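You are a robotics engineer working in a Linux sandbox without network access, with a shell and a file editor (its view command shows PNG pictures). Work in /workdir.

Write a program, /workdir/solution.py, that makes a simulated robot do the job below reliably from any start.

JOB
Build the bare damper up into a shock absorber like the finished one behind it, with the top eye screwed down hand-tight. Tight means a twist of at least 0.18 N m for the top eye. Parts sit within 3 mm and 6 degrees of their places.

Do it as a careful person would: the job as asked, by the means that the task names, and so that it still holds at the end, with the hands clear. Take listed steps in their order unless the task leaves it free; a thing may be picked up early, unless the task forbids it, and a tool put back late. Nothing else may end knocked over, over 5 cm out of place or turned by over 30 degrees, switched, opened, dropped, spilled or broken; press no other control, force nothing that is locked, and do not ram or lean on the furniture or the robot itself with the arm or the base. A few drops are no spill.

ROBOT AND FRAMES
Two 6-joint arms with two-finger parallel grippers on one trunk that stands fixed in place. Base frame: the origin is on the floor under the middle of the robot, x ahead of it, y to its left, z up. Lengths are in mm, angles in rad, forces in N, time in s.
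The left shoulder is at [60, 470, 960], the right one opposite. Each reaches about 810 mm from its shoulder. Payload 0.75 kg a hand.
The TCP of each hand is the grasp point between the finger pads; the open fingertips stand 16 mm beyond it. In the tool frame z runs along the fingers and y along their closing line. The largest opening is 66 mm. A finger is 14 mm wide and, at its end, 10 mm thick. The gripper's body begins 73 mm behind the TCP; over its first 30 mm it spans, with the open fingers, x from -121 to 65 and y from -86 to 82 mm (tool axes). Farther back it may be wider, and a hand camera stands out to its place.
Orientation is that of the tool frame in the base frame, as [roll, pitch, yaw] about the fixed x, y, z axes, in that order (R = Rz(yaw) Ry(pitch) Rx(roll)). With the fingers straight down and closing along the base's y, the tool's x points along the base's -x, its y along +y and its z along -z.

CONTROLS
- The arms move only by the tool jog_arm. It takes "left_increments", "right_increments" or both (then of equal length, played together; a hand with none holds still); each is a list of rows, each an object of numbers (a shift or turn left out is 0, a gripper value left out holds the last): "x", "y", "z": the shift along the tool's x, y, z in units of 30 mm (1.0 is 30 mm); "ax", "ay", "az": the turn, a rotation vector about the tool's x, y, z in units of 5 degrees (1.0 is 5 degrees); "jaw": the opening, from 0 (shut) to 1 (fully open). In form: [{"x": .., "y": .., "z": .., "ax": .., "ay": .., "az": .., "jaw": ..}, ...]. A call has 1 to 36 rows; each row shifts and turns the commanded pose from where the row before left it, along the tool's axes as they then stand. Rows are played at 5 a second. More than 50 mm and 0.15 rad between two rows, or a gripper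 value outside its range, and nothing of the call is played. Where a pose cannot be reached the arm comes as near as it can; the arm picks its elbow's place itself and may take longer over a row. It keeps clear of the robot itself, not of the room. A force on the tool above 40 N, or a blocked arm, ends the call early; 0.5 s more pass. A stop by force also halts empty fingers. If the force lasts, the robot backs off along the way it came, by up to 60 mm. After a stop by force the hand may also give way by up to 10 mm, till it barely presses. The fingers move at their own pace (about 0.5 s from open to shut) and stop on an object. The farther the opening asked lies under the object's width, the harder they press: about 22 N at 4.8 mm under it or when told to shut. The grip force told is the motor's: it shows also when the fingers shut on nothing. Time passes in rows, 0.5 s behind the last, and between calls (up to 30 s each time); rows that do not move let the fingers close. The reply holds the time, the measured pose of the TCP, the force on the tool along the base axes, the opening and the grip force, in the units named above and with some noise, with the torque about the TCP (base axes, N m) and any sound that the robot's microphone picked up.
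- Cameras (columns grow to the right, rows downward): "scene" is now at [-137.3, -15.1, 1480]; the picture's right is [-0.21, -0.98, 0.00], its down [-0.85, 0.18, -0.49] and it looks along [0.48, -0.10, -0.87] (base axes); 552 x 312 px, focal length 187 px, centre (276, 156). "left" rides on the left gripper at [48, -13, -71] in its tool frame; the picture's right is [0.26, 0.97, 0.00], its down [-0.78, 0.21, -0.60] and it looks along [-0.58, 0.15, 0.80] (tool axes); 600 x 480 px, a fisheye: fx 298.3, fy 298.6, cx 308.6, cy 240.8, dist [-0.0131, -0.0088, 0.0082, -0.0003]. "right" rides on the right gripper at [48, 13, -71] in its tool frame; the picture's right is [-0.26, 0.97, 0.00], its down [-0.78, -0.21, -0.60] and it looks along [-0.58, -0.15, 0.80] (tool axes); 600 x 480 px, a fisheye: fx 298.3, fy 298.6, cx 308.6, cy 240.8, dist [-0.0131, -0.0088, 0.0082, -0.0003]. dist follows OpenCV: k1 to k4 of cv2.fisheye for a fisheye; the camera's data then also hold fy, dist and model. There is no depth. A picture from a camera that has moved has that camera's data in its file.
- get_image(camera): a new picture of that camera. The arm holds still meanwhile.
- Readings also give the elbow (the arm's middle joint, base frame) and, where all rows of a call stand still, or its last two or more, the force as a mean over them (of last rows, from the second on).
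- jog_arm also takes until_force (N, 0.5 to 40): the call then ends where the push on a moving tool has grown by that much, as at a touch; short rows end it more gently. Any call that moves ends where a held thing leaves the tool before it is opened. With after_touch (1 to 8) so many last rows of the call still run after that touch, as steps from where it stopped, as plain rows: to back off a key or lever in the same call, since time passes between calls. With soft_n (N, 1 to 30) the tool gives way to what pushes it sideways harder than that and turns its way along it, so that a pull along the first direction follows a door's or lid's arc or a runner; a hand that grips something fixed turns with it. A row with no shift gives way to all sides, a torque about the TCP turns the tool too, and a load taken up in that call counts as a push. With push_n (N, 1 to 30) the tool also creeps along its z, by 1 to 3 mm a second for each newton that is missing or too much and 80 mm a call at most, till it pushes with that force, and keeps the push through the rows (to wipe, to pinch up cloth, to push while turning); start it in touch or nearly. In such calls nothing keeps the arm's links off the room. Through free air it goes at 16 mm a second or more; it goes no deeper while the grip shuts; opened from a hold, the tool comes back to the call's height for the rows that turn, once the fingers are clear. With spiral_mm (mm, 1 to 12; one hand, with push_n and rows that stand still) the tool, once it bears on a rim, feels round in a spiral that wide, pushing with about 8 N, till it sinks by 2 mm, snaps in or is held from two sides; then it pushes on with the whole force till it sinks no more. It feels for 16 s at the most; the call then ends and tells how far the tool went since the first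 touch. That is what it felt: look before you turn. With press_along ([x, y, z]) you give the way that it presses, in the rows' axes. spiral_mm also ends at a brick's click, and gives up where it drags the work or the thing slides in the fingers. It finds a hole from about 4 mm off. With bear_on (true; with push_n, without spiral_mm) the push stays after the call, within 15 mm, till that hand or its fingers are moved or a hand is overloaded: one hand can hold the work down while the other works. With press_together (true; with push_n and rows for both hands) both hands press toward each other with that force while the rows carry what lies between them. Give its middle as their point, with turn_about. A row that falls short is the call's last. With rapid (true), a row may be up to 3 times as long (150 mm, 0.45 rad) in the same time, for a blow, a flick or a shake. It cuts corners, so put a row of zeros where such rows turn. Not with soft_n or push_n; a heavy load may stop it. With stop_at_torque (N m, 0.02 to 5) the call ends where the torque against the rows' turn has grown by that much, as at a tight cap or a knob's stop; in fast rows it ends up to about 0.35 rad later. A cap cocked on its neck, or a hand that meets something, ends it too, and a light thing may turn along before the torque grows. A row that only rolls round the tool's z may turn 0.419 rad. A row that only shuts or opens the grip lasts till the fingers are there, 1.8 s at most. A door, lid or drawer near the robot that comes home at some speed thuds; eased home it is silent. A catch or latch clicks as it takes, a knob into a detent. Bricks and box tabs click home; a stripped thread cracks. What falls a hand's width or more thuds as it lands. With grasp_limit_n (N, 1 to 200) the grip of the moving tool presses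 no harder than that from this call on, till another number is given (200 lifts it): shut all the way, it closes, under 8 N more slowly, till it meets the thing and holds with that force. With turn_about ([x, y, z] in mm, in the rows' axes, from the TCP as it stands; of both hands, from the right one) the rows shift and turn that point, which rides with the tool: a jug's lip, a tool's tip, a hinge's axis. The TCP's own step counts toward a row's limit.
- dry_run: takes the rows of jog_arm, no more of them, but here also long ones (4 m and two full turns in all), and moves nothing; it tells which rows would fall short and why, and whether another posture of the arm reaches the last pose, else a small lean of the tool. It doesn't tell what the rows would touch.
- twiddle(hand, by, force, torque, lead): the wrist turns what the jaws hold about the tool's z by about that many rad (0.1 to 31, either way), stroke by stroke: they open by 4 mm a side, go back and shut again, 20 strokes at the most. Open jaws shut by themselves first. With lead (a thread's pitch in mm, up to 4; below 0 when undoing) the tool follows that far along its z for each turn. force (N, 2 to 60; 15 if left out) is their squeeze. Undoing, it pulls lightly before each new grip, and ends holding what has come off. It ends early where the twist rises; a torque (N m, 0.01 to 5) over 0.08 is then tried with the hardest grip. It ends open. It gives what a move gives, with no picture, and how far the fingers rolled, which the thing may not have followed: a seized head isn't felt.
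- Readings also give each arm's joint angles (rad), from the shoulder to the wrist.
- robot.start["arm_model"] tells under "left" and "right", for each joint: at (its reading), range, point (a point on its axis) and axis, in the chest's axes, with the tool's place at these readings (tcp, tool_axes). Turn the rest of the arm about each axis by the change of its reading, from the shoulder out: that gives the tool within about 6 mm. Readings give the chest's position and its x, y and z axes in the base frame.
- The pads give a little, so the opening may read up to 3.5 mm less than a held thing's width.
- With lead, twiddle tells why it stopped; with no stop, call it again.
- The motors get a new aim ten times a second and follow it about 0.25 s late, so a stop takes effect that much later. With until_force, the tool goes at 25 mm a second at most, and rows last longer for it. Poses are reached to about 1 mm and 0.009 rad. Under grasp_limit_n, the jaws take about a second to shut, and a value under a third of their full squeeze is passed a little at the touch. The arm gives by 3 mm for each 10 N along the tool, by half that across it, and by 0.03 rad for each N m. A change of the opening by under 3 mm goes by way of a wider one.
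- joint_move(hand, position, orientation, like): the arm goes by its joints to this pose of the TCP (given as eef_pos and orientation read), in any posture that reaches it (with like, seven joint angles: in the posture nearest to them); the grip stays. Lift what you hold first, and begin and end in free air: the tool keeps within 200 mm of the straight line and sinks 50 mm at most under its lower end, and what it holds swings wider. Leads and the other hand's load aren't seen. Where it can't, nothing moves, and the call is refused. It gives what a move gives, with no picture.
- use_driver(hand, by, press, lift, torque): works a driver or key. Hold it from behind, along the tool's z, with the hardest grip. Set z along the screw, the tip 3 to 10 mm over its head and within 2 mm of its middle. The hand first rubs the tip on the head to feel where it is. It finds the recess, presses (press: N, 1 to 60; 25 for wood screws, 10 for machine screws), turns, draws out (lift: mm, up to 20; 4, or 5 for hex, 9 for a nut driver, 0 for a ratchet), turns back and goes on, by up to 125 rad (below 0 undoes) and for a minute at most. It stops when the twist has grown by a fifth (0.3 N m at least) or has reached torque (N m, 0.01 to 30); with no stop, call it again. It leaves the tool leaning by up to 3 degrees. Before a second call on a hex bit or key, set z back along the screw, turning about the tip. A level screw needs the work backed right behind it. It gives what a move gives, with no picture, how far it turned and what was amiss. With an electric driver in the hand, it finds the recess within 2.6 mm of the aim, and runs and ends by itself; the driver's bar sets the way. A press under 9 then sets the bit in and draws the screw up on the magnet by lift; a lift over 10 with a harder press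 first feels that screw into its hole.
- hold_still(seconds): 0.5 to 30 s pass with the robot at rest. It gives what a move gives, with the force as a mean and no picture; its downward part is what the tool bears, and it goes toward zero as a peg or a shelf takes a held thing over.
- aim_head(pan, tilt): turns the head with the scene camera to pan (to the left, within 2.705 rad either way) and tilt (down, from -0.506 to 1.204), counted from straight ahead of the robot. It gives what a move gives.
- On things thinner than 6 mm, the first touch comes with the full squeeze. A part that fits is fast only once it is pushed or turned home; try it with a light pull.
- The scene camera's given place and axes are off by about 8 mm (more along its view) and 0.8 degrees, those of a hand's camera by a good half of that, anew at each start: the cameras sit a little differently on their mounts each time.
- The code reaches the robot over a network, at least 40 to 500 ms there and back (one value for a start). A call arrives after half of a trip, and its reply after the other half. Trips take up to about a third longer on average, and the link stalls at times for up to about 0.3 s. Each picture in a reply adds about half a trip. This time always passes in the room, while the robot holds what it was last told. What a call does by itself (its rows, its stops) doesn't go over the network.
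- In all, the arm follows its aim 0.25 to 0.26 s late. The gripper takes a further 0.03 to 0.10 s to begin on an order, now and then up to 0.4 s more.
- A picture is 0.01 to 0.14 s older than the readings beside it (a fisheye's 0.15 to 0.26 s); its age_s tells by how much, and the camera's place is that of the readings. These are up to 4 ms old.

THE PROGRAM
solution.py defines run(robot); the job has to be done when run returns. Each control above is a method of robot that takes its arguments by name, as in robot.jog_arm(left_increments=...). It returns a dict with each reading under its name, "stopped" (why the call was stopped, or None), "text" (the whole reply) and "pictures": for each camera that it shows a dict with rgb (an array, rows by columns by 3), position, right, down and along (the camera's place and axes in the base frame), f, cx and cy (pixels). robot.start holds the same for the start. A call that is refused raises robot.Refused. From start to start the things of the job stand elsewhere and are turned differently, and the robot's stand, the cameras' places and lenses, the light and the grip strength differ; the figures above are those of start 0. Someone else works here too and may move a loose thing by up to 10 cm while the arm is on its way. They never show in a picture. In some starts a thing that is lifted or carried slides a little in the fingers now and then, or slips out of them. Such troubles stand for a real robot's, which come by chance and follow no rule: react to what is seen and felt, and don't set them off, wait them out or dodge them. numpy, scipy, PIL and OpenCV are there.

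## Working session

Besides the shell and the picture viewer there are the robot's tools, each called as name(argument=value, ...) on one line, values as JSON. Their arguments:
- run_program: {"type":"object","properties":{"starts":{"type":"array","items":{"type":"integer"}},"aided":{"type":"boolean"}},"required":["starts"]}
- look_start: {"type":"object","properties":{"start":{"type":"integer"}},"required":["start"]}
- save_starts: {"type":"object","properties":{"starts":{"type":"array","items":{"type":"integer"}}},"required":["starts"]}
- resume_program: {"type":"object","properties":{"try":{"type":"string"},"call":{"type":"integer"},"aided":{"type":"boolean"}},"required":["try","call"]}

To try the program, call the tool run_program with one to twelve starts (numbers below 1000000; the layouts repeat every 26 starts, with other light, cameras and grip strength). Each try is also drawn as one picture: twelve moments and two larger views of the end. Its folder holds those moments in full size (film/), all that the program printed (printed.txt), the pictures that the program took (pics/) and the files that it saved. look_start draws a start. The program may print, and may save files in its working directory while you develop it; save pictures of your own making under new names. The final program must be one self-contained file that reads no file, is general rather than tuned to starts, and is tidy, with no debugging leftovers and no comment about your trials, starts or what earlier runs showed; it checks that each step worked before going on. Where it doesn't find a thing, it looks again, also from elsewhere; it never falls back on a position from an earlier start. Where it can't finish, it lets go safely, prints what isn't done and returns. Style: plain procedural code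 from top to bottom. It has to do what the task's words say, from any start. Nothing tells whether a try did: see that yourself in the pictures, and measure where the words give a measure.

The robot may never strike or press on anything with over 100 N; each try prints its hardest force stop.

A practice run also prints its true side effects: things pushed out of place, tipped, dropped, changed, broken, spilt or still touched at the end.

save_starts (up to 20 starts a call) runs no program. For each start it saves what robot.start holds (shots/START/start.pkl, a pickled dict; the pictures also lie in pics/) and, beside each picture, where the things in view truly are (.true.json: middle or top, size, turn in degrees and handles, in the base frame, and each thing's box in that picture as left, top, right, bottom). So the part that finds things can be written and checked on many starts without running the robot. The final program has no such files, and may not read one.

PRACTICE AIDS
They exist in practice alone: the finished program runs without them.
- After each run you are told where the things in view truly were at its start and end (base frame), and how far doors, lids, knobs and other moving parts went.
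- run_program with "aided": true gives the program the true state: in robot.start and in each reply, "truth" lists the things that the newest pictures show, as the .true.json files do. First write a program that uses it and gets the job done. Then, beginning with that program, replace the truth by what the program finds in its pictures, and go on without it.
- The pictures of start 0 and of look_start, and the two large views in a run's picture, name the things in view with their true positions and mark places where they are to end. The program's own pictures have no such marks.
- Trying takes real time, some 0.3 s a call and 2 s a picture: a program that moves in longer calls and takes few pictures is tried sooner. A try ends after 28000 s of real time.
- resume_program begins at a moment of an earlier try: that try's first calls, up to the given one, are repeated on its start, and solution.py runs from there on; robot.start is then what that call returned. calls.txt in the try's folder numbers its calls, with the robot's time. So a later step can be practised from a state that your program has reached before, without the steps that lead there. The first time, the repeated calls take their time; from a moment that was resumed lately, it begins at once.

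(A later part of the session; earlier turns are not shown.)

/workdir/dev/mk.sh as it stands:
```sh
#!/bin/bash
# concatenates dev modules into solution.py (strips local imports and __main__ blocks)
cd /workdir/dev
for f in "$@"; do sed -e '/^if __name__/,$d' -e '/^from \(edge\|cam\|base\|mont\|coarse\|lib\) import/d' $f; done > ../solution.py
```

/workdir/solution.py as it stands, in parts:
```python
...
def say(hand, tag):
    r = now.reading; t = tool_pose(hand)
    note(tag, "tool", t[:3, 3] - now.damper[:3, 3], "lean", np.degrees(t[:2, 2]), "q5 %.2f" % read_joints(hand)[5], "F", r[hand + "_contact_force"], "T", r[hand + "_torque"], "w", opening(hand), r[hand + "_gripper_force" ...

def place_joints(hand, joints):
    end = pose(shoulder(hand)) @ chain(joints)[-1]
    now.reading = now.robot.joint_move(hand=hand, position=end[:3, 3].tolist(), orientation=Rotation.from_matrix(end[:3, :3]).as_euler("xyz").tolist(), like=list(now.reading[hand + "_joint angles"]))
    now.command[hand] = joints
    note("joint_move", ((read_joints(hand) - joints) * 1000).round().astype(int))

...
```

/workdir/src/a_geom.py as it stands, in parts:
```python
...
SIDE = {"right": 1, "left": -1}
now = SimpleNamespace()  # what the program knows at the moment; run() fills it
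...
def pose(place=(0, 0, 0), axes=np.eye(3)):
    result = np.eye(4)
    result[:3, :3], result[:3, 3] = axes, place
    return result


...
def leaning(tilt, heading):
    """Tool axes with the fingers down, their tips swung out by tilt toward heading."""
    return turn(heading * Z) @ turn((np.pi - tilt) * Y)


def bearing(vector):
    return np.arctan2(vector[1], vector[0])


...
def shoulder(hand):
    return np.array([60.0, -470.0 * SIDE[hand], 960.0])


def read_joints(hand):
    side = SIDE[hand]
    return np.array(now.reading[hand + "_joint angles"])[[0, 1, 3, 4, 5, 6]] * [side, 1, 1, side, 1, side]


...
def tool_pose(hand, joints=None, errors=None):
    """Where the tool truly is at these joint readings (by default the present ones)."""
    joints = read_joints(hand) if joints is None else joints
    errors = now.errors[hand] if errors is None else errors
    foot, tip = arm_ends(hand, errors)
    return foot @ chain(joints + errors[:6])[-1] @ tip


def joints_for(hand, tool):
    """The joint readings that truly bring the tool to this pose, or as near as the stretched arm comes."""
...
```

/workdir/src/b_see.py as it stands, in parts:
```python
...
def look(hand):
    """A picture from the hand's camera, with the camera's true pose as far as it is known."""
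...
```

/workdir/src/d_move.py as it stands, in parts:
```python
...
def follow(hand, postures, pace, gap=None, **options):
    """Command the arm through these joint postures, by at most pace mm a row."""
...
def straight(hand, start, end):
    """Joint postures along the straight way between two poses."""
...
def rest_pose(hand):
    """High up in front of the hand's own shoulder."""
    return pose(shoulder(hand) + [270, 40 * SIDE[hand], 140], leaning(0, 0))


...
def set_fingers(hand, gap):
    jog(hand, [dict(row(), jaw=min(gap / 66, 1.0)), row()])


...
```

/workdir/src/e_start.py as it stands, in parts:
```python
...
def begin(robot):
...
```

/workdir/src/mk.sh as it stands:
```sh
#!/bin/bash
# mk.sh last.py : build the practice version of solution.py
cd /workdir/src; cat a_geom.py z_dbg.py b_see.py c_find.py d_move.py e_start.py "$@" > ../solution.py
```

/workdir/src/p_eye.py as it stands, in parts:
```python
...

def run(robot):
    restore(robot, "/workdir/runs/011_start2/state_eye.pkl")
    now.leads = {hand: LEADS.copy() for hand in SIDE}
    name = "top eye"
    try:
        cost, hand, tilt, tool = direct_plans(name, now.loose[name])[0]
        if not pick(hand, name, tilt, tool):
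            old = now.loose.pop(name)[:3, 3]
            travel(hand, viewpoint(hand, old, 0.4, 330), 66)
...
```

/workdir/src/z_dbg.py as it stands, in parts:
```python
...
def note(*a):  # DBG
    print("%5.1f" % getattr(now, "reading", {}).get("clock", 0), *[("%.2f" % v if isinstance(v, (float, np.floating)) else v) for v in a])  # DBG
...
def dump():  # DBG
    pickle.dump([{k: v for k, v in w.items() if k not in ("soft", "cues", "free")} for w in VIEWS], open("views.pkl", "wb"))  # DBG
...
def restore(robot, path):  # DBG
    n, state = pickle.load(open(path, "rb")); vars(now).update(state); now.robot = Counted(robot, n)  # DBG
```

resume_program(try="013_start2", call=130, aided=true)

```text
start 2: the program ran to its end; ended at 482 s after 60 calls; force stops 0; side effects: none; picture: runs/014_start2/film.png
truly, at the start (base frame, mm): spring collar middle [258.0, 138.0, 739.0], turned 12.0 degrees; yellow bump stop middle [433.0, 4.0, 741.0], turned -76.0 degrees; red shock spring middle [304.0, 241.0, 787.0], turned -1.0 degrees; black spring cap middle [369.0, -73.0, 739.0], turned -111.0 degrees; top eye middle [351.0, 165.0, 754.0], turned -53.0 degrees; silver gear shaft middle [370.0, -315.0, 777.0], turned 90.0 degrees; small red-sealed bearing middle [285.0, -315.0, 742.0], turned 90.0 degrees
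truly, at the end (base frame, mm): spring collar middle [330.0, 51.0, 783.0], turned -69.0 degrees; yellow bump stop middle [330.0, 50.0, 856.0], turned -79.0 degrees; red shock spring middle [330.0, 51.0, 839.0], turned -13.0 degrees; black spring cap middle [330.0, 50.0, 900.0], turned -137.0 degrees; top eye middle [273.0, 186.0, 741.0], turned -100.0 degrees; brown gear shaft middle [370.0, -379.0, 777.0], turned 90.0 degrees; silver gear shaft middle [370.0, -315.0, 777.0], turned 90.0 degrees; large red-sealed bearing middle [285.0, -379.0, 744.0], turned 90.0 degrees; shaft block middle [325.0, -347.0, 742.0], turned -90.0 degrees; small red-sealed bearing middle [285.0, -315.0, 742.0], turned 90.0 degrees; small silver gear middle [495.0, -420.0, 740.0], turned 70.0 degrees; medium brown gear middle [495.0, -335.0, 740.0], turned -120.0 degrees; large brown gear middle [495.0, -510.0, 740.0], turned -52.0 degrees; long gear tray middle [495.0, -555.0, 735.0], turned -90.0 degrees; large silver gear middle [495.0, -595.0, 740.0], turned -137.0 degrees
 back tool [ -0.14   2.98 211.07] lean [-0.96  1.33] q5 -0.49 F [2.3, -4.7, 0.8] T [0.05, 0.02, -0.06] w 59.00 0.00 None {}
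467.3 shut tool [ -0.26   3.2  210.78] lean [-0.99  1.38] q5 -0.49 F [-1.2, 1.2, -0.3] T [-0.04, -0.07, -0.04] w 0.10 20.20 None {}
471.1 turn tool [ -0.69   0.38 210.72] lean [-0.61  0.98] q5 2.64 F [3.4, -6.6, 0.9] T [0.02, -0.03, 0.07] w 0.10 19.80 None {}
471.1   truth [('eye', [273.0, 186.0, 741.0], -100.0, 91)]
471.1 picture 11 left
471.1 checkpoint tight call 181
472.6 more tool [ -1.46   1.68 210.16] lean [-0.81  1.32] q5 2.68 F [-1.5, 1.4, -0.7] T [-0.07, -0.08, 0.08] w 0.10 19.90 None {}
474.0 more tool [ -0.77   0.48 210.13] lean [-0.61  0.98] q5 2.72 F [1.5, -1.0, 0.2] T [-0.07, -0.08, 0.1] w 0.10 19.70 None {}
475.4 more tool [ -0.33   1.69 210.15] lean [-0.73  1.17] q5 2.77 F [-2.5, 2.2, -0.7] T [-0.08, -0.1, 0.04] w 0.10 20.10 None {}
476.8 more tool [ -0.55   2.04 210.16] lean [-0.79  1.27] q5 2.81 F [-1.8, 2.6, -0.6] T [-0.08, -0.13, 0.07] w 0.10 19.80 None {}
478.1 more tool [  0.3    2.56 210.16] lean [-0.54  1.41] q5 2.84 F [-3.2, 4.3, -1.5] T [-0.14, 0.0, 0.08] w 0.10 19.70 None {}
479.5 more tool [ -0.16   1.38 210.14] lean [-0.67  1.06] q5 2.89 F [-0.2, -1.4, -0.5] T [-0.04, -0.07, 0.09] w 0.10 20.20 None {}
480.9 more tool [ -0.17   1.39 210.14] lean [-0.67  1.06] q5 2.92 F [3.3, -5.2, 1.2] T [0.05, 0.13, 0.1] w 0.10 19.90 None {}
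482.3 more tool [ -0.7    2.26 210.17] lean [-0.81  1.31] q5 2.96 F [-0.7, 0.8, -0.8] T [-0.07, -0.1, 0.1] w 0.10 19.70 None {}
482.3   truth [('eye', [273.0, 186.0, 741.0], -100.0, 91)]
482.3 picture 12 left
clock: 482.3
left_eef_pos: [330.2, 43.6, 939.4]
left_orientation: [-3.104, -0.007, -0.845]
left_contact_force: [-0.7, 0.8, -0.8]
left_mean force: [-1.09, 1.38, -1.02]
left_torque: [-0.07, -0.1, 0.1]
left_gripper_width: 0.1
left_gripper_force: 19.7
left_joint angles: [1.021, 0.548, 0.0, 1.178, -0.04, 1.415, -2.958]
left_elbow: [166.0, 291.9, 1185.8]
right_eef_pos: [346.0, -407.3, 1106.4]
right_orientation: [-3.074, -0.013, -3.064]
right_contact_force: [0.5, -0.6, 0.1]
right_mean force: [0.12, 0.07, 0.05]
right_torque: [0.04, -0.02, 0.05]
right_gripper_width: 65.7
right_gripper_force: 0.0
right_joint angles: [0.255, -0.195, 0.0, 1.632, -0.063, 1.731, 0.168]
right_elbow: [59.6, -470.8, 1262.0]
left joints allow a turn about the tool's z of: [0.0, -5.934]
chest position: [0.1, -0.4, 960.5]
chest axes: [[1.0, 0.0, 0.0], [0.0, 1.0, 0.0], [0.0, 0.0, 1.0]]
head pan, tilt: [0.002, 0.901]
```

```bash
cd /workdir; cat runs/014_start2/printed.txt | cut -c1-330 | head -70
```

```text
every row is in reach
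371.3 joint_move [-6  9 20  3 -3 -5]
clock: 371.3
left_eef_pos: [327.1, 44.6, 940.0]
left_orientation: [-3.104, -0.024, -0.535]
left_contact_force: [-7.1, 9.9, -2.6]
left_torque: [0.0, -0.04, 0.08]
left_gripper_width: 59.7
left_gripper_force: 0.1
left_joint angles: [1.028, 0.538, 0.0, 1.19, -0.044, 1.412, -2.642]
left_elbow: [169.4, 298.3, 1186.7]
right_eef_pos: [346.0, -408.5, 1106.3]
right_orientation: [-3.075, -0.018, -3.061]
right_contact_force: [1.5, 0.8, -0.2]
right_torque: [0.01, 0.04, 0.02]
right_gripper_width: 65.7
right_gripper_force: 0.1
right_joint angles: [0.257, -0.192, 0.0, 1.632, -0.063, 1.731, 0.166]
right_elbow: [60.7, -468.5, 1261.9]
chest position: [0.1, -0.4, 960.5]
chest axes: [[1.0, 0.0, 0.0], [0.0, 1.0, 0.0], [0.0, 0.0, 1.0]]
head pan, tilt: [0.002, 0.901]
371.3 synced tool [ -4.01   2.68 211.61] lean [-0.58  1.4 ] q5 2.64 F [-7.1, 9.9, -2.6] T [0.0, -0.04, 0.08] w 59.70 0.10 None {}
373.9 back tool [ -2.15   1.49 212.06] lean [-0.75  0.99] q5 -0.49 F [-2.0, 2.3, 0.2] T [-0.02, -0.11, -0.08] w 59.70 0.00 None {}
375.3 shut tool [ -1.93   2.09 212.07] lean [-0.81  1.09] q5 -0.49 F [-2.0, 3.6, 0.4] T [-0.07, -0.09, -0.05] w 0.00 21.50 None {}
379.2 turn tool [ -2.02  -0.13 212.62] lean [-0.71  0.93] q5 2.64 F [-2.5, 2.7, 0.4] T [0.02, -0.02, 0.09] w 0.00 21.30 None {}
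379.2   truth [('eye', [273.0, 186.0, 741.0], -100.0, 91)]
379.2 picture 0 left
382.3 back tool [ -1.84   1.17 211.15] lean [-0.88  0.98] q5 -0.48 F [1.6, -2.4, 1.2] T [0.08, -0.03, -0.07] w 59.50 0.00 None {}
383.7 shut tool [ -0.16   2.62 211.16] lean [-0.65  1.25] q5 -0.49 F [-1.3, 1.1, 0.5] T [0.0, 0.03, -0.11] w 0.30 20.70 None {}
387.5 turn tool [ -0.73   2.02 209.97] lean [-0.53  1.29] q5 2.64 F [-1.7, 2.8, -0.1] T [-0.11, -0.05, 0.08] w 0.30 20.50 None {}
387.5   truth [('eye', [273.0, 186.0, 741.0], -100.0, 91)]
387.5 picture 1 left
390.6 back tool [ -1.05   3.36 210.6 ] lean [-0.89  1.44] q5 -0.49 F [-2.4, 4.4, -0.6] T [0.05, 0.02, -0.06] w 59.70 0.10 None {}
391.8 shut tool [ -1.23   2.1  210.57] lean [-0.94  1.08] q5 -0.49 F [-0.4, 1.1, -0.6] T [0.0, -0.03, 0.05] w 0.20 22.30 None {}
395.7 turn tool [ -0.77   1.3  209.95] lean [-0.54  1.09] q5 2.64 F [4.5, -8.3, 3.5] T [0.06, 0.1, 0.11] w 0.20 21.80 None {}
395.7   truth [('eye', [273.0, 186.0, 741.0], -100.0, 91)]
395.7 picture 2 left
398.8 back tool [ -0.85   3.02 210.58] lean [-0.83  1.34] q5 -0.49 F [-4.4, 5.9, -1.3] T [-0.08, -0.05, -0.07] w 59.80 0.10 None {}
400.4 shut tool [ -0.84   2.22 211.16] lean [-0.84  1.13] q5 -0.49 F [-0.9, -0.1, 0.8] T [0.06, 0.09, -0.03] w 0.00 21.60 None {}
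404.1 turn tool [ -1.18   1.21 211.74] lean [-0.7   1.13] q5 2.64 F [0.4, 0.3, 1.1] T [0.1, -0.01, 0.06] w 0.00 22.20 None {}
404.1   truth [('eye', [273.0, 186.0, 741.0], -100.0, 91)]
404.1 picture 3 left
407.4 back tool [ -0.71   2.   210.75] lean [-0.87  1.18] q5 -0.49 F [-1.7, 3.5, -0.1] T [-0.06, -0.06, -0.1] w 58.80 0.10 None {}
408.8 shut tool [ -0.21   1.14 210.73] lean [-0.73  0.94] q5 -0.49 F [3.4, -5.6, 3.1] T [0.03, 0.12, -0.01] w 0.00 20.60 None {}
412.6 turn tool [ -0.76   1.27 210.74] lean [-0.63  1.24] q5 2.64 F [0.1, -1.1, -0.1] T [0.08, -0.02, 0.07] w 0.00 21.60 None {}
412.6   truth [('eye', [273.0, 186.0, 741.0], -100.0, 91)]
412.6 picture 4 left
415.6 back tool [ -1.06   1.8  210.75] lean [-0.97  1.12] q5 -0.49 F [-0.5, 0.2, 0.0] T [0.06, -0.04, -0.12] w 59.00 0.10 None {}
416.9 shut tool [ -0.96   1.63 210.75] lean [-0.94  1.08] q5 -0.50 F [2.9, -5.4, 0.9] T [0.09, 0.0, 0.07] w 0.00 21.70 None {}
420.7 turn tool [ -1.06   1.79 210.75] lean [-0.72  1.38] q5 2.64 F [-3.3, 6.1, -2.0] T [-0.09, -0.02, 0.05] w 0.00 22.10 None {}
420.7   truth [('eye', [273.0, 186.0, 741.0], -100.0, 91)]
420.7 picture 5 left
423.9 back tool [ -0.79   2.14 211.05] lean [-0.9   1.23] q5 -0.49 F [-1.6, 4.1, -0.2] T [-0.05, 0.06, -0.06] w 59.90 0.00 None {}
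425.2 shut tool [ -0.03   2.41 210.76] lean [-0.67  1.3 ] q5 -0.49 F [0.6, 0.0, 0.4] T [0.0, 0.11, -0.05] w 0.10 22.10 None {}
429.0 turn tool [ -1.4    1.59 210.75] lean [-0.81  1.33] q5 2.64 F [-3.1, 4.3, -1.0] T [-0.02, -0.1, 0.06] w 0.10 21.70 None {}
429.0   truth [('eye', [273.0, 186.0, 741.0], -100.0, 91)]
429.0 picture 6 left
432.3 back tool [ -0.29   1.28 211.03] lean [-0.75  0.99] q5 -0.49 F [0.9, -1.4, 1.3] T [-0.07, 0.02, -0.11] w 59.90 0.10 None {}
433.5 shut tool [ -0.29   1.28 211.03] lean [-0.75  0.99] q5 -0.49 F [3.5, -2.6, 1.8] T [0.03, 0.12, 0.0] w 0.00 21.80 None {}
437.3 turn tool [ -0.77   0.51 211.02] lean [-0.64  1.03] q5 2.64 F [0.3, -0.6, 0.5] T [-0.08, -0.05, 0.1] w 0.00 21.70 None {}
437.3   truth [('eye', [273.0, 186.0, 741.0], -100.0, 91)]
437.3 picture 7 left
440.4 back tool [ -1.26   2.14 210.76] lean [-1.03  1.22] q5 -0.48 F [-2.3, 4.7, -1.1] T [-0.08, -0.1, -0.1] w 60.00 0.10 None {}
442.2 shut tool [ -0.8    2.14 211.06] lean [-0.9   1.23] q5 -0.49 F [-2.7, 5.1, -1.6] T [-0.06, -0.08, -0.11] w 0.00 22.30 None {}
446.0 turn tool [ -0.73   1.23 211.03] lean [-0.63  1.24] q5 2.63 F [-0.9, -0.7, 0.5] T [0.01, 0.09, 0.07] w 0.00 22.10 None {}
446.0   truth [('eye', [273.0, 186.0, 741.0], -100.0, 91)]
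446.0 picture 8 left
449.4 back tool [  0.05   1.48 211.03] lean [-0.66  1.04] q5 -0.49 F [1.3, -2.4, 1.6] T [-0.06, 0.0, -0.09] w 59.80 0.10 None {}
450.8 shut tool [  0.05   1.48 211.03] lean [-0.66  1.04] q5 -0.49 F [3.6, -5.2, 1.1] T [0.09, 0.12, -0.06] w 0.00 22.50 None {}
```

View /workdir/runs/014_start2/film.png

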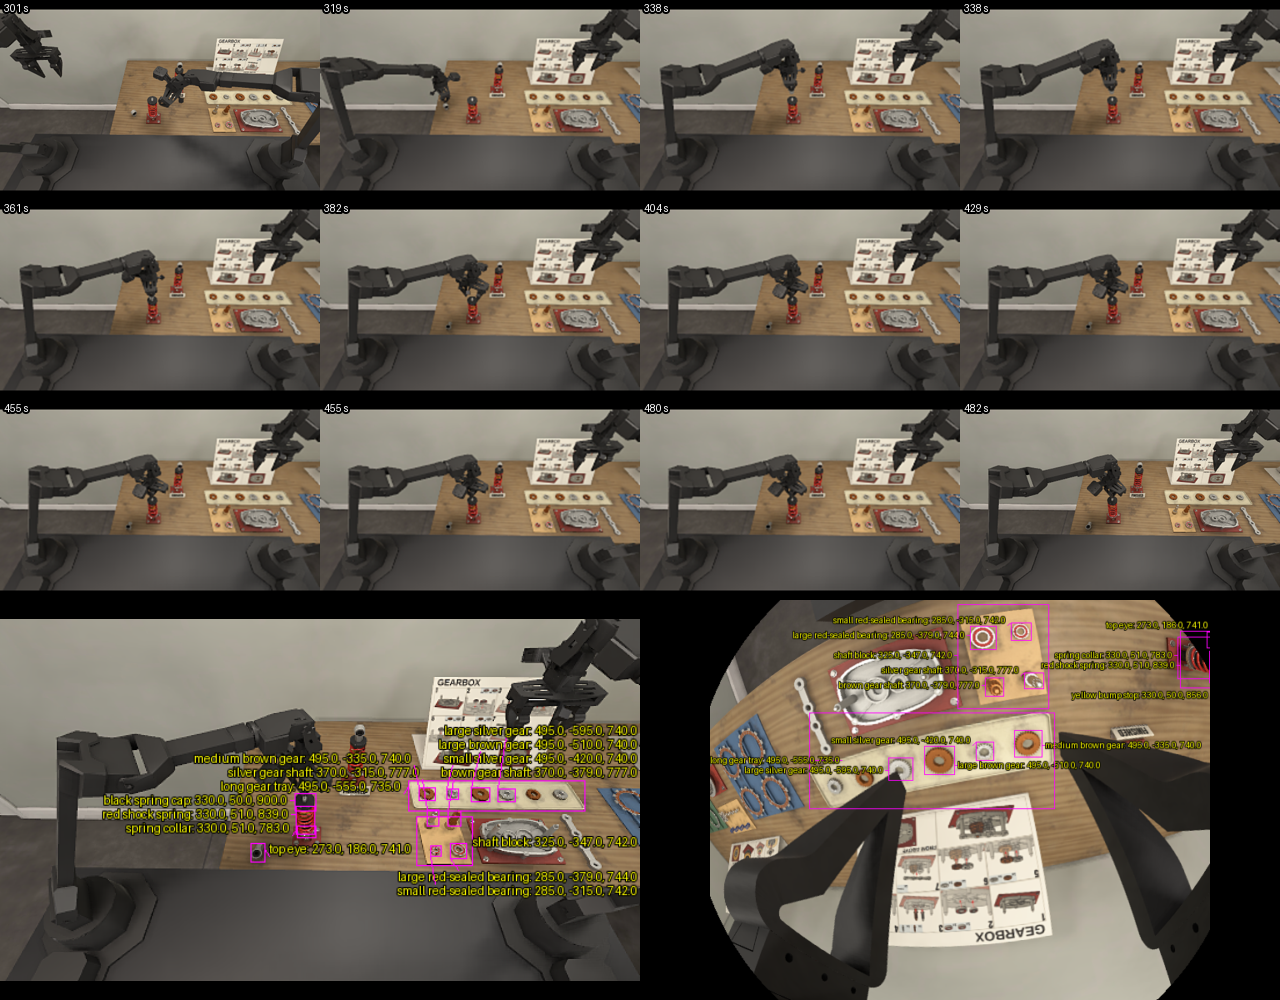

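```bash
cd /workdir; sed -n 126,140p runs/014_start2/calls.txt; ls runs/014_start2 runs/014_start2/film; python3 - <<'E'
import pickle
s=pickle.load(open('/workdir/shots/2/start.pkl','rb'))
print(s.keys())
E
```

```text
126 364.9 s jog_arm
127 366.3 s jog_arm
128 367.7 s jog_arm
129 369.1 s jog_arm
130 369.2 s get_image
131 370.4 s jog_arm
132 370.5 s dry_run
133 371.3 s joint_move
134 373.9 s jog_arm
135 375.3 s jog_arm
136 379.2 s jog_arm
137 379.2 s get_image
138 382.3 s jog_arm
139 383.7 s jog_arm
140 387.5 s jog_arm
runs/014_start2:
calls.txt
film
film.png
pics
printed.txt
solution.py
state_tight.pkl
views.pkl

runs/014_start2/film:
00_301s.png
01_319s.png
02_338s.png
03_338s.png
04_361s.png
05_382s.png
06_404s.png
07_429s.png
08_455s.png
09_455s.png
10_480s.png
11_482s.png
dict_keys(['stopped', 'text', 'clock', 'left_eef_pos', 'left_orientation', 'left_contact_force', 'left_torque', 'left_gripper_width', 'left_gripper_force', 'left_joint angles', 'left_elbow', 'right_eef_pos', 'right_orientation', 'right_contact_force', 'right_torque', 'right_gripper_width', 'right_gripper_force', 'right_joint angles', 'right_elbow', 'chest position', 'chest axes', 'head pan, tilt', 'pictures'])
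```

```bash
cd /workdir/src; python3 - <<'E'
s=open('p_eye2.py').read()
a=s.index('def run(')
open('p_lib.py','w').write(s[:a])
E
cat > p_eye2.py <<'E'
def run(robot):
    restore(robot, "/workdir/runs/013_start2/state_turned.pkl")
    hand = "left"; now.held = None
    try:
        note([t for t in robot.start.get("truth", []) if "eye" in t["name"]])
        look(hand)
        now.reading = now.robot.hold_still(seconds=0.5); say(hand, "start")
        set_fingers(hand, 26); say(hand, "open")
        look(hand)
        set_fingers(hand, 60); say(hand, "open")
        look(hand)
        now.reading = now.robot.hold_still(seconds=1.5); say(hand, "start")
        look(hand)
    finally:
        dump()
E
./mk.sh f_work.py p_lib.py p_eye2.py
```

```text
(no output)
```

resume_program(try="013_start2", call=130, aided=true)

```text
start 2: the program ran to its end; ended at 375 s after 8 calls; force stops 0; side effects: none; picture: runs/015_start2/film.png
truly, at the start (base frame, mm): spring collar middle [258.0, 138.0, 739.0], turned 12.0 degrees; yellow bump stop middle [433.0, 4.0, 741.0], turned -76.0 degrees; red shock spring middle [304.0, 241.0, 787.0], turned -1.0 degrees; black spring cap middle [369.0, -73.0, 739.0], turned -111.0 degrees; top eye middle [351.0, 165.0, 754.0], turned -53.0 degrees; silver gear shaft middle [370.0, -315.0, 777.0], turned 90.0 degrees; small red-sealed bearing middle [285.0, -315.0, 742.0], turned 90.0 degrees
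truly, at the end (base frame, mm): spring collar middle [330.0, 51.0, 783.0], turned -69.0 degrees; yellow bump stop middle [330.0, 50.0, 856.0], turned -79.0 degrees; red shock spring middle [330.0, 51.0, 839.0], turned -13.0 degrees; black spring cap middle [330.0, 50.0, 900.0], turned -137.0 degrees; top eye middle [294.0, 136.0, 741.0], turned 146.0 degrees; brown gear shaft middle [370.0, -379.0, 777.0], turned 90.0 degrees; silver gear shaft middle [370.0, -315.0, 777.0], turned 90.0 degrees; large red-sealed bearing middle [285.0, -379.0, 744.0], turned 90.0 degrees; shaft block middle [325.0, -347.0, 742.0], turned -90.0 degrees; small red-sealed bearing middle [285.0, -315.0, 742.0], turned 90.0 degrees; small silver gear middle [495.0, -420.0, 740.0], turned 70.0 degrees; medium brown gear middle [495.0, -335.0, 740.0], turned -120.0 degrees; large brown gear middle [495.0, -510.0, 740.0], turned -52.0 degrees; long gear tray middle [495.0, -555.0, 735.0], turned -90.0 degrees; large silver gear middle [495.0, -595.0, 740.0], turned -137.0 degrees
369.0 [{'name': 'top eye', 'centre': [327.0, 54.0, 945.0], 'size': [31.0, 22.0, 48.0], 'yaw': 153.0, 'tilt': 1, 'foot_top_z': [921.0, 969.0]}]
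369.0   truth [('eye', [327.0, 54.0, 945.0], 153.0, 1)]
369.0 picture 0 left
370.4 start tool [ -3.73   4.79 233.81] lean [ 1.16 -0.24] q5 2.63 F [0.6, 3.4, 3.9] T [-0.12, -0.16, 0.06] w 20.70 27.90 None {}
371.4 open tool [ -7.03   4.02 229.83] lean [0.59 0.29] q5 2.63 F [2.2, -2.2, 2.3] T [0.03, 0.1, 0.02] w 25.60 0.10 None {'heard': 'thud'}
371.4   truth [('eye', [290.0, 137.0, 741.0], 145.0, 91)]
371.4 picture 1 left
372.7 open tool [ -8.12   3.95 229.23] lean [0.54 0.39] q5 2.63 F [0.2, -0.1, 2.0] T [-0.07, 0.02, 0.04] w 60.00 0.10 None {}
372.7   truth [('eye', [294.0, 136.0, 741.0], 146.0, 91)]
372.7 picture 2 left
374.9 start tool [ -8.12   3.95 229.23] lean [0.54 0.39] q5 2.63 F [1.2, 0.2, 1.1] T [-0.05, 0.05, 0.06] w 60.00 0.00 None {}
374.9   truth [('eye', [294.0, 136.0, 741.0], 146.0, 91)]
374.9 picture 3 left
```

```bash
cd /workdir/src
cat > p_mot.py <<'E'
def run(robot):
    begin(robot)
    for h in SIDE: follow(h, straight(h, tool_pose(h), rest_pose(h)), 40)
    for h in SIDE:
        s = SIDE[h]
        for p, tilt, roll in (([380, -30 * s, 1000], 0, -2), ([330, -150 * s, 1000], 0, 1), ([400, -30 * s, 1030], .4, 0)):
            T = pose(p, leaning(tilt, bearing(np.array(p) - shoulder(h))))
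            j = joints_for(h, T); j[5] = roll
            follow(h, [j], 30)
            place_joints(h, j); print(h, p, j)
            for d in (15, 25, 30, 32, 34, 30, 26, 22, 18, 10, 0, -2, -4, 0, 4, 8, 12, 16):
                c = j + d * 1e-3 * np.array([1, 1, -1, 1, 1, 1])
                follow(h, [c], 30)
                print("%4d" % d, ((read_joints(h) - j) * 1000).round().astype(int), ((c - read_joints(h)) * 1000).round().astype(int))
        follow(h, [joints_for(h, rest_pose(h))], 40)
E
./mk.sh p_lib.py p_mot.py
```

```text
(no output)
```

run_program(starts=[3], aided=true)

```text
start 3: the program ran to its end; ended at 180 s after 129 calls; force stops 0; side effects: none; picture: runs/016_start3/film.png
truly, at the start (base frame, mm): spring collar middle [477.0, -39.0, 739.0], turned 61.0 degrees; yellow bump stop middle [478.0, -204.0, 741.0], turned 121.0 degrees; red shock spring middle [433.0, -123.0, 787.0], turned -105.0 degrees; black spring cap middle [249.0, -245.0, 739.0], turned 164.0 degrees; top eye middle [345.0, 47.0, 754.0], turned -55.0 degrees
truly, at the end (base frame, mm): spring collar middle [477.0, -39.0, 739.0], turned 61.0 degrees; yellow bump stop middle [478.0, -204.0, 741.0], turned 121.0 degrees; red shock spring middle [433.0, -123.0, 787.0], turned -105.0 degrees; black spring cap middle [249.0, -245.0, 739.0], turned 164.0 degrees; top eye middle [345.0, 47.0, 754.0], turned -55.0 degrees; silver gear shaft middle [370.0, -515.0, 777.0], turned 90.0 degrees; brown gear shaft middle [370.0, -579.0, 777.0], turned 90.0 degrees; small red-sealed bearing middle [285.0, -515.0, 742.0], turned 90.0 degrees; shaft block middle [325.0, -547.0, 742.0], turned -90.0 degrees; large red-sealed bearing middle [285.0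, -579.0, 744.0], turned 90.0 degrees; medium brown gear middle [495.0, -535.0, 740.0], turned -120.0 degrees; small silver gear middle [495.0, -620.0, 740.0], turned 70.0 degrees
 -20  -2  13  -9]
  -2 [  5  30  20   2 -13   5] [ -7 -32 -18  -4  11  -7]
  -4 [ 1 30 20  2 -6  2] [ -5 -34 -16  -6   2  -6]
   0 [ 0 32 15  2 -2  2] [  0 -32 -15  -2   2  -2]
   4 [ 0 32  2  2 10  2] [  4 -28  -6   2  -6   2]
   8 [ 1 32  2  9  7  5] [  7 -24 -10  -1   1   3]
  12 [ 7 30 11 10 -4 10] [  5 -18 -23   2  16   2]
  16 [10 32 -3 14 17 12] [  6 -16 -13   2  -1   4]
134.8 joint_move [-4 28  5  3 -1 -3]
left [330, 150, 1000] [-0.87  0.21  1.5   0.    1.43  1.  ]
  15 [10 28  1 12 13  9] [  5 -13 -16   3   2   6]
  25 [ 18  33 -11  21  27  18] [  7  -8 -14   4  -2   7]
  30 [ 27  37 -11  23  29  28] [  3  -7 -19   7   1   2]
  32 [ 30  37 -12  30  25  30] [  2  -5 -20   2   7   2]
  34 [ 30  39 -14  33  32  31] [  4  -5 -20   1   2   3]
  30 [ 30  39 -14  33  34  31] [  0  -9 -16  -3  -4  -1]
  26 [ 30  39 -16  31  34  31] [ -4 -13 -10  -5  -8  -5]
  22 [ 27  39 -14  28  22  28] [ -5 -17  -8  -6   0  -6]
  18 [ 25  39 -14  19  15  26] [ -7 -21  -4  -1   3  -8]
  10 [17 39 -7 10 11 19] [ -7 -29  -3   0  -1  -9]
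   0 [ 8 30  1  2 -1 11] [ -8 -30  -1  -2   1 -11]
  -2 [ 4 28  3  2 -1  7] [ -6 -30  -1  -4  -1  -9]
  -4 [ 3 28  3  2  1  5] [ -7 -32   1  -6  -5  -9]
   0 [ 3 28  3  2  1  5] [ -3 -28  -3  -2  -1  -5]
   4 [ 3 28  5  3 -3  5] [  1 -24  -9   1   7  -1]
   8 [ 3 28  3  5  8  5] [  5 -20 -11   3   0   3]
  12 [ 6 28  3 14  9  9] [  6 -16 -15  -2   3   3]
  16 [13 28  3 14  9 14] [  3 -12 -19   2   7   2]
157.1 joint_move [ 5 12 15 -2  5  3]
left [400, 30, 1030] [-0.91  0.42  1.13  0.    1.19  0.  ]
  15 [12 23  6  9 10 12] [  3  -8 -21   6   5   3]
  25 [18 35 -4 26 22 19] [  7 -10 -21  -1   3   6]
  30 [ 26  45 -20  28  36  30] [  4 -15 -10   2  -6   0]
  32 [ 28  45 -21  28  36  33] [  4 -13 -11   4  -4  -1]
  34 [ 28  45 -21  33  36  35] [  6 -11 -13   1  -2  -1]
  30 [ 28  45 -21  30  34  33] [  2 -15  -9   0  -4  -3]
  26 [ 28  45 -21  30  34  26] [ -2 -19  -5  -4  -8   0]
  22 [ 25  45 -18  28  24  19] [ -3 -23  -4  -6  -2   3]
  18 [ 23  45 -18  21  26  19] [ -5 -27   0  -3  -8  -1]
  10 [12 45 -9 12 12 14] [ -2 -35  -1  -2  -2  -4]
   0 [ 4 37 -1  3  5  3] [ -4 -37   1  -3  -5  -3]
  -2 [ 2 37  1  3  5  2] [ -4 -39   1  -5  -7  -4]
  -4 [ 0 32  5  2  3 -2] [ -4 -36  -1  -6  -7  -2]
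   0 [ 0 30 13 -2 -6 -2] [  0 -30 -13   2   6   2]
   4 [ 0 30 13  0  7 -2] [  4 -26 -17   4  -3   6]
   8 [ 2 30 12  3 10  3] [  6 -22 -20   5  -2   5]
  12 [ 7 30  8  7 12 10] [  5 -18 -20   5   0   2]
  16 [ 9 30  3 17 15 14] [  7 -14 -19  -1   1   2]
```

```bash
cd /workdir; cat runs/016_start3/printed.txt | cut -c1-130
```

```text
 25.7 joint_move [ 2  9  4 -3 -4  0]
right [380, -30, 1000] [ 0.94  0.77  0.58  0.    1.79 -2.  ]
  15 [11 18 16 12  1 10] [  4  -3 -31   3  14   5]
  25 [21 35 -8 19 22 21] [  4 -10 -17   6   3   4]
  30 [ 27  44 -20  24  35  28] [  3 -14 -10   6  -5   2]
  32 [ 27  44 -22  24  31  28] [  5 -12 -10   8   1   4]
  34 [ 32  44 -20  24  31  31] [  2 -10 -14  10   3   3]
  30 [ 32  44 -20  24  33  31] [ -2 -14 -10   6  -3  -1]
  26 [ 32  44 -20  24  29  31] [ -6 -18  -6   2  -3  -5]
  22 [30 46 -5 19 15 28] [ -8 -24 -17   3   7  -6]
  18 [23 46 -6 16 17 23] [ -5 -28 -12   2   1  -5]
  10 [14 44 -8 14 19 14] [ -4 -34  -2  -4  -9  -4]
   0 [ 7 37  8 -2 -4  3] [ -7 -37  -8   2   4  -3]
  -2 [ 6 35  8 -2  0  0] [ -8 -37  -6   0  -2  -2]
  -4 [ 2 35  8 -2  1 -2] [ -6 -39  -4  -2  -5  -2]
   0 [ 2 33 13 -2 -6 -2] [ -2 -33 -13   2   6   2]
   4 [ 2 30 15  3  1 -4] [  2 -26 -19   1   3   8]
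   8 [ 4 30 13  3  1  0] [  4 -22 -21   5   7   8]
  12 [ 7 30 13  7  1  5] [  5 -18 -25   5  11   7]
  16 [13 28 -1  9 14 12] [  3 -12 -15   7   2   4]
 53.0 joint_move [  4  32  -2   3   8 -12]
right [330, -150, 1000] [0.87 0.21 1.5  0.   1.43 1.  ]
  15 [ 8 32 -2 14 11  9] [  7 -17 -13   1   4   6]
  25 [ 20  33 -11  21  23  19] [  5  -8 -14   4   2   6]
  30 [ 24  39 -14  26  29  23] [  6  -9 -16   4   1   7]
  32 [ 27  39 -14  28  29  26] [  5  -7 -18   4   3   6]
  34 [ 27  46 -23  33  36  26] [  7 -12 -11   1  -2   8]
  30 [ 27  46 -23  31  27  26] [  3 -16  -7  -1   3   4]
  26 [ 27  46 -23  26  27  26] [ -1 -20  -3   0  -1   0]
  22 [ 27  46 -23  26  27  26] [ -5 -24   1  -4  -5  -4]
  18 [ 22  46 -14  23  18  19] [ -4 -28  -4  -5   0  -1]
  10 [ 15  44 -12  12  15  14] [ -5 -34   2  -2  -5  -4]
   0 [ 3 32  0  7  6  4] [ -3 -32   0  -7  -6  -4]
  -2 [ 3 28  5 -2 -1  4] [ -5 -30  -3   0  -1  -6]
  -4 [ 3 28  5 -2 -1  4] [ -7 -32  -1  -2  -3  -8]
   0 [ 3 28  5 -2 -1  4] [ -3 -28  -5   2   1  -4]
   4 [ 3 28  5  2  6  4] [  1 -24  -9   2  -2   0]
   8 [ 3 28  5  5  9  4] [  5 -20 -13   3  -1   4]
  12 [ 8 28  3  9 11  9] [  4 -16 -15   3   1   3]
  16 [11 28  1 10 11 12] [  5 -12 -17   6   5   4]
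 75.3 joint_move [-4 14 10 -2  7  7]
right [400, -30, 1030] [0.91 0.42 1.13 0.   1.19 0.  ]
  15 [10 28 -6 12 24 10] [  5 -13  -9   3  -9   5]
  25 [19 33 -9 24 27 21] [  6  -8 -16   1  -2   4]
  30 [ 26  40 -13  33  29  30] [  4 -10 -17  -3   1   0]
  32 [ 26  40 -14  35  31  30] [  6  -8 -18  -3   1   2]
  34 [ 31  45 -18  31  36  33] [  3 -11 -16   3  -2   1]
  30 [ 31  47 -25  28  38  33] [ -1 -17  -5   2  -8  -3]
  26 [ 31  47 -25  26  38  33] [ -5 -21  -1   0 -12  -7]
  22 [ 26  47 -23  24  29  24] [ -4 -25   1  -2  -7  -2]
  18 [ 22  47 -23  24  29  21] [ -4 -29   5  -6 -11  -3]
  10 [16 47 -7 10 10 14] [ -6 -37  -3   0   0  -4]
   0 [ 7 40 -6 -2 10  3] [ -7 -40   6   2 -10  -3]
  -2 [ 5 40 -6 -2 10  3] [ -7 -42   8   0 -12  -5]
  -4 [ 0 32  6 -2 -2 -2] [ -4 -36  -2  -2  -2  -2]
   0 [ 0 32  6 -2  0 -2] [  0 -32  -6   2   0   2]
   4 [ 0 32  6  2  1 -2] [  4 -28 -10   2   3   6]
   8 [ 3 32  6  5  3  2] [  5 -24 -14   3   5   6]
  12 [ 7 30 -4 10 22  5] [  5 -18  -8   2 -10   7]
  16 [12 32 -6 10 21 12] [  4 -16 -10   6  -5   4]
107.5 joint_move [ 7 12  9 -3  1  9]
left [380, 30, 1000] [-0.94  0.77  0.58  0.    1.79 -2.  ]
  15 [12 26  2  9 14 12] [  3 -11 -17   6   1   3]
  25 [19 35 -3 23 19 19] [  6 -10 -22   2   6   6]
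  30 [ 24  40 -12  26  28  26] [  6 -10 -18   4   2   4]
  32 [ 26  44 -17  26  29  30] [  6 -12 -15   6   3   2]
  34 [ 29  44 -17  26  26  31] [  5 -10 -17   8   8   3]
  30 [ 29  46 -20  26  31  31] [  1 -16 -10   4  -1  -1]
  26 [ 29  47 -24  26  35  31] [ -3 -21  -2   0  -9  -5]
  22 [26 42  2 24  8 26] [ -4 -20 -24  -2  14  -4]
  18 [22 42  2 17 10 19] [ -4 -24 -20   1   8  -1]
  10 [17 42  2  9  8 14] [ -7 -32 -12   1   2  -4]
   0 [  7  32  20   2 -13   9] [ -7 -32 -20  -2  13  -9]
  -2 [  5  30  20   2 -13   5] [ -7 -32 -18  -4  11  -7]
  -4 [ 1 30 20  2 -6  2] [ -5 -34 -16  -6   2  -6]
   0 [ 0 32 15  2 -2  2] [  0 -32 -15  -2   2  -2]
   4 [ 0 32  2  2 10  2] [  4 -28  -6   2  -6   2]
   8 [ 1 32  2  9  7  5] [  7 -24 -10  -1   1   3]
  12 [ 7 30 11 10 -4 10] [  5 -18 -23   2  16   2]
  16 [10 32 -3 14 17 12] [  6 -16 -13   2  -1   4]
134.8 joint_move [-4 28  5  3 -1 -3]
left [330, 150, 1000] [-0.87  0.21  1.5   0.    1.43  1.  ]
  15 [10 28  1 12 13  9] [  5 -13 -16   3   2   6]
  25 [ 18  33 -11  21  27  18] [  7  -8 -14   4  -2   7]
  30 [ 27  37 -11  23  29  28] [  3  -7 -19   7   1   2]
  32 [ 30  37 -12  30  25  30] [  2  -5 -20   2   7   2]
  34 [ 30  39 -14  33  32  31] [  4  -5 -20   1   2   3]
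  30 [ 30  39 -14  33  34  31] [  0  -9 -16  -3  -4  -1]
  26 [ 30  39 -16  31  34  31] [ -4 -13 -10  -5  -8  -5]
  22 [ 27  39 -14  28  22  28] [ -5 -17  -8  -6   0  -6]
  18 [ 25  39 -14  19  15  26] [ -7 -21  -4  -1   3  -8]
  10 [17 39 -7 10 11 19] [ -7 -29  -3   0  -1  -9]
   0 [ 8 30  1  2 -1 11] [ -8 -30  -1  -2   1 -11]
  -2 [ 4 28  3  2 -1  7] [ -6 -30  -1  -4  -1  -9]
  -4 [ 3 28  3  2  1  5] [ -7 -32   1  -6  -5  -9]
   0 [ 3 28  3  2  1  5] [ -3 -28  -3  -2  -1  -5]
   4 [ 3 28  5  3 -3  5] [  1 -24  -9   1   7  -1]
   8 [ 3 28  3  5  8  5] [  5 -20 -11   3   0   3]
  12 [ 6 28  3 14  9  9] [  6 -16 -15  -2   3   3]
  16 [13 28  3 14  9 14] [  3 -12 -19   2   7   2]
157.1 joint_move [ 5 12 15 -2  5  3]
left [400, 30, 1030] [-0.91  0.42  1.13  0.    1.19  0.  ]
  15 [12 23  6  9 10 12] [  3  -8 -21   6   5   3]
  25 [18 35 -4 26 22 19] [  7 -10 -21  -1   3   6]
  30 [ 26  45 -20  28  36  30] [  4 -15 -10   2  -6   0]
  32 [ 28  45 -21  28  36  33] [  4 -13 -11   4  -4  -1]
  34 [ 28  45 -21  33  36  35] [  6 -11 -13   1  -2  -1]
  30 [ 28  45 -21  30  34  33] [  2 -15  -9   0  -4  -3]
  26 [ 28  45 -21  30  34  26] [ -2 -19  -5  -4  -8   0]
  22 [ 25  45 -18  28  24  19] [ -3 -23  -4  -6  -2   3]
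  18 [ 23  45 -18  21  26  19] [ -5 -27   0  -3  -8  -1]
  10 [12 45 -9 12 12 14] [ -2 -35  -1  -2  -2  -4]
   0 [ 4 37 -1  3  5  3] [ -4 -37   1  -3  -5  -3]
  -2 [ 2 37  1  3  5  2] [ -4 -39   1  -5  -7  -4]
  -4 [ 0 32  5  2  3 -2] [ -4 -36  -1  -6  -7  -2]
   0 [ 0 30 13 -2 -6 -2] [  0 -30 -13   2   6   2]
   4 [ 0 30 13  0  7 -2] [  4 -26 -17   4  -3   6]
   8 [ 2 30 12  3 10  3] [  6 -22 -20   5  -2   5]
  12 [ 7 30  8  7 12 10] [  5 -18 -20   5   0   2]
  16 [ 9 30  3 17 15 14] [  7 -14 -19  -1   1   2]
```

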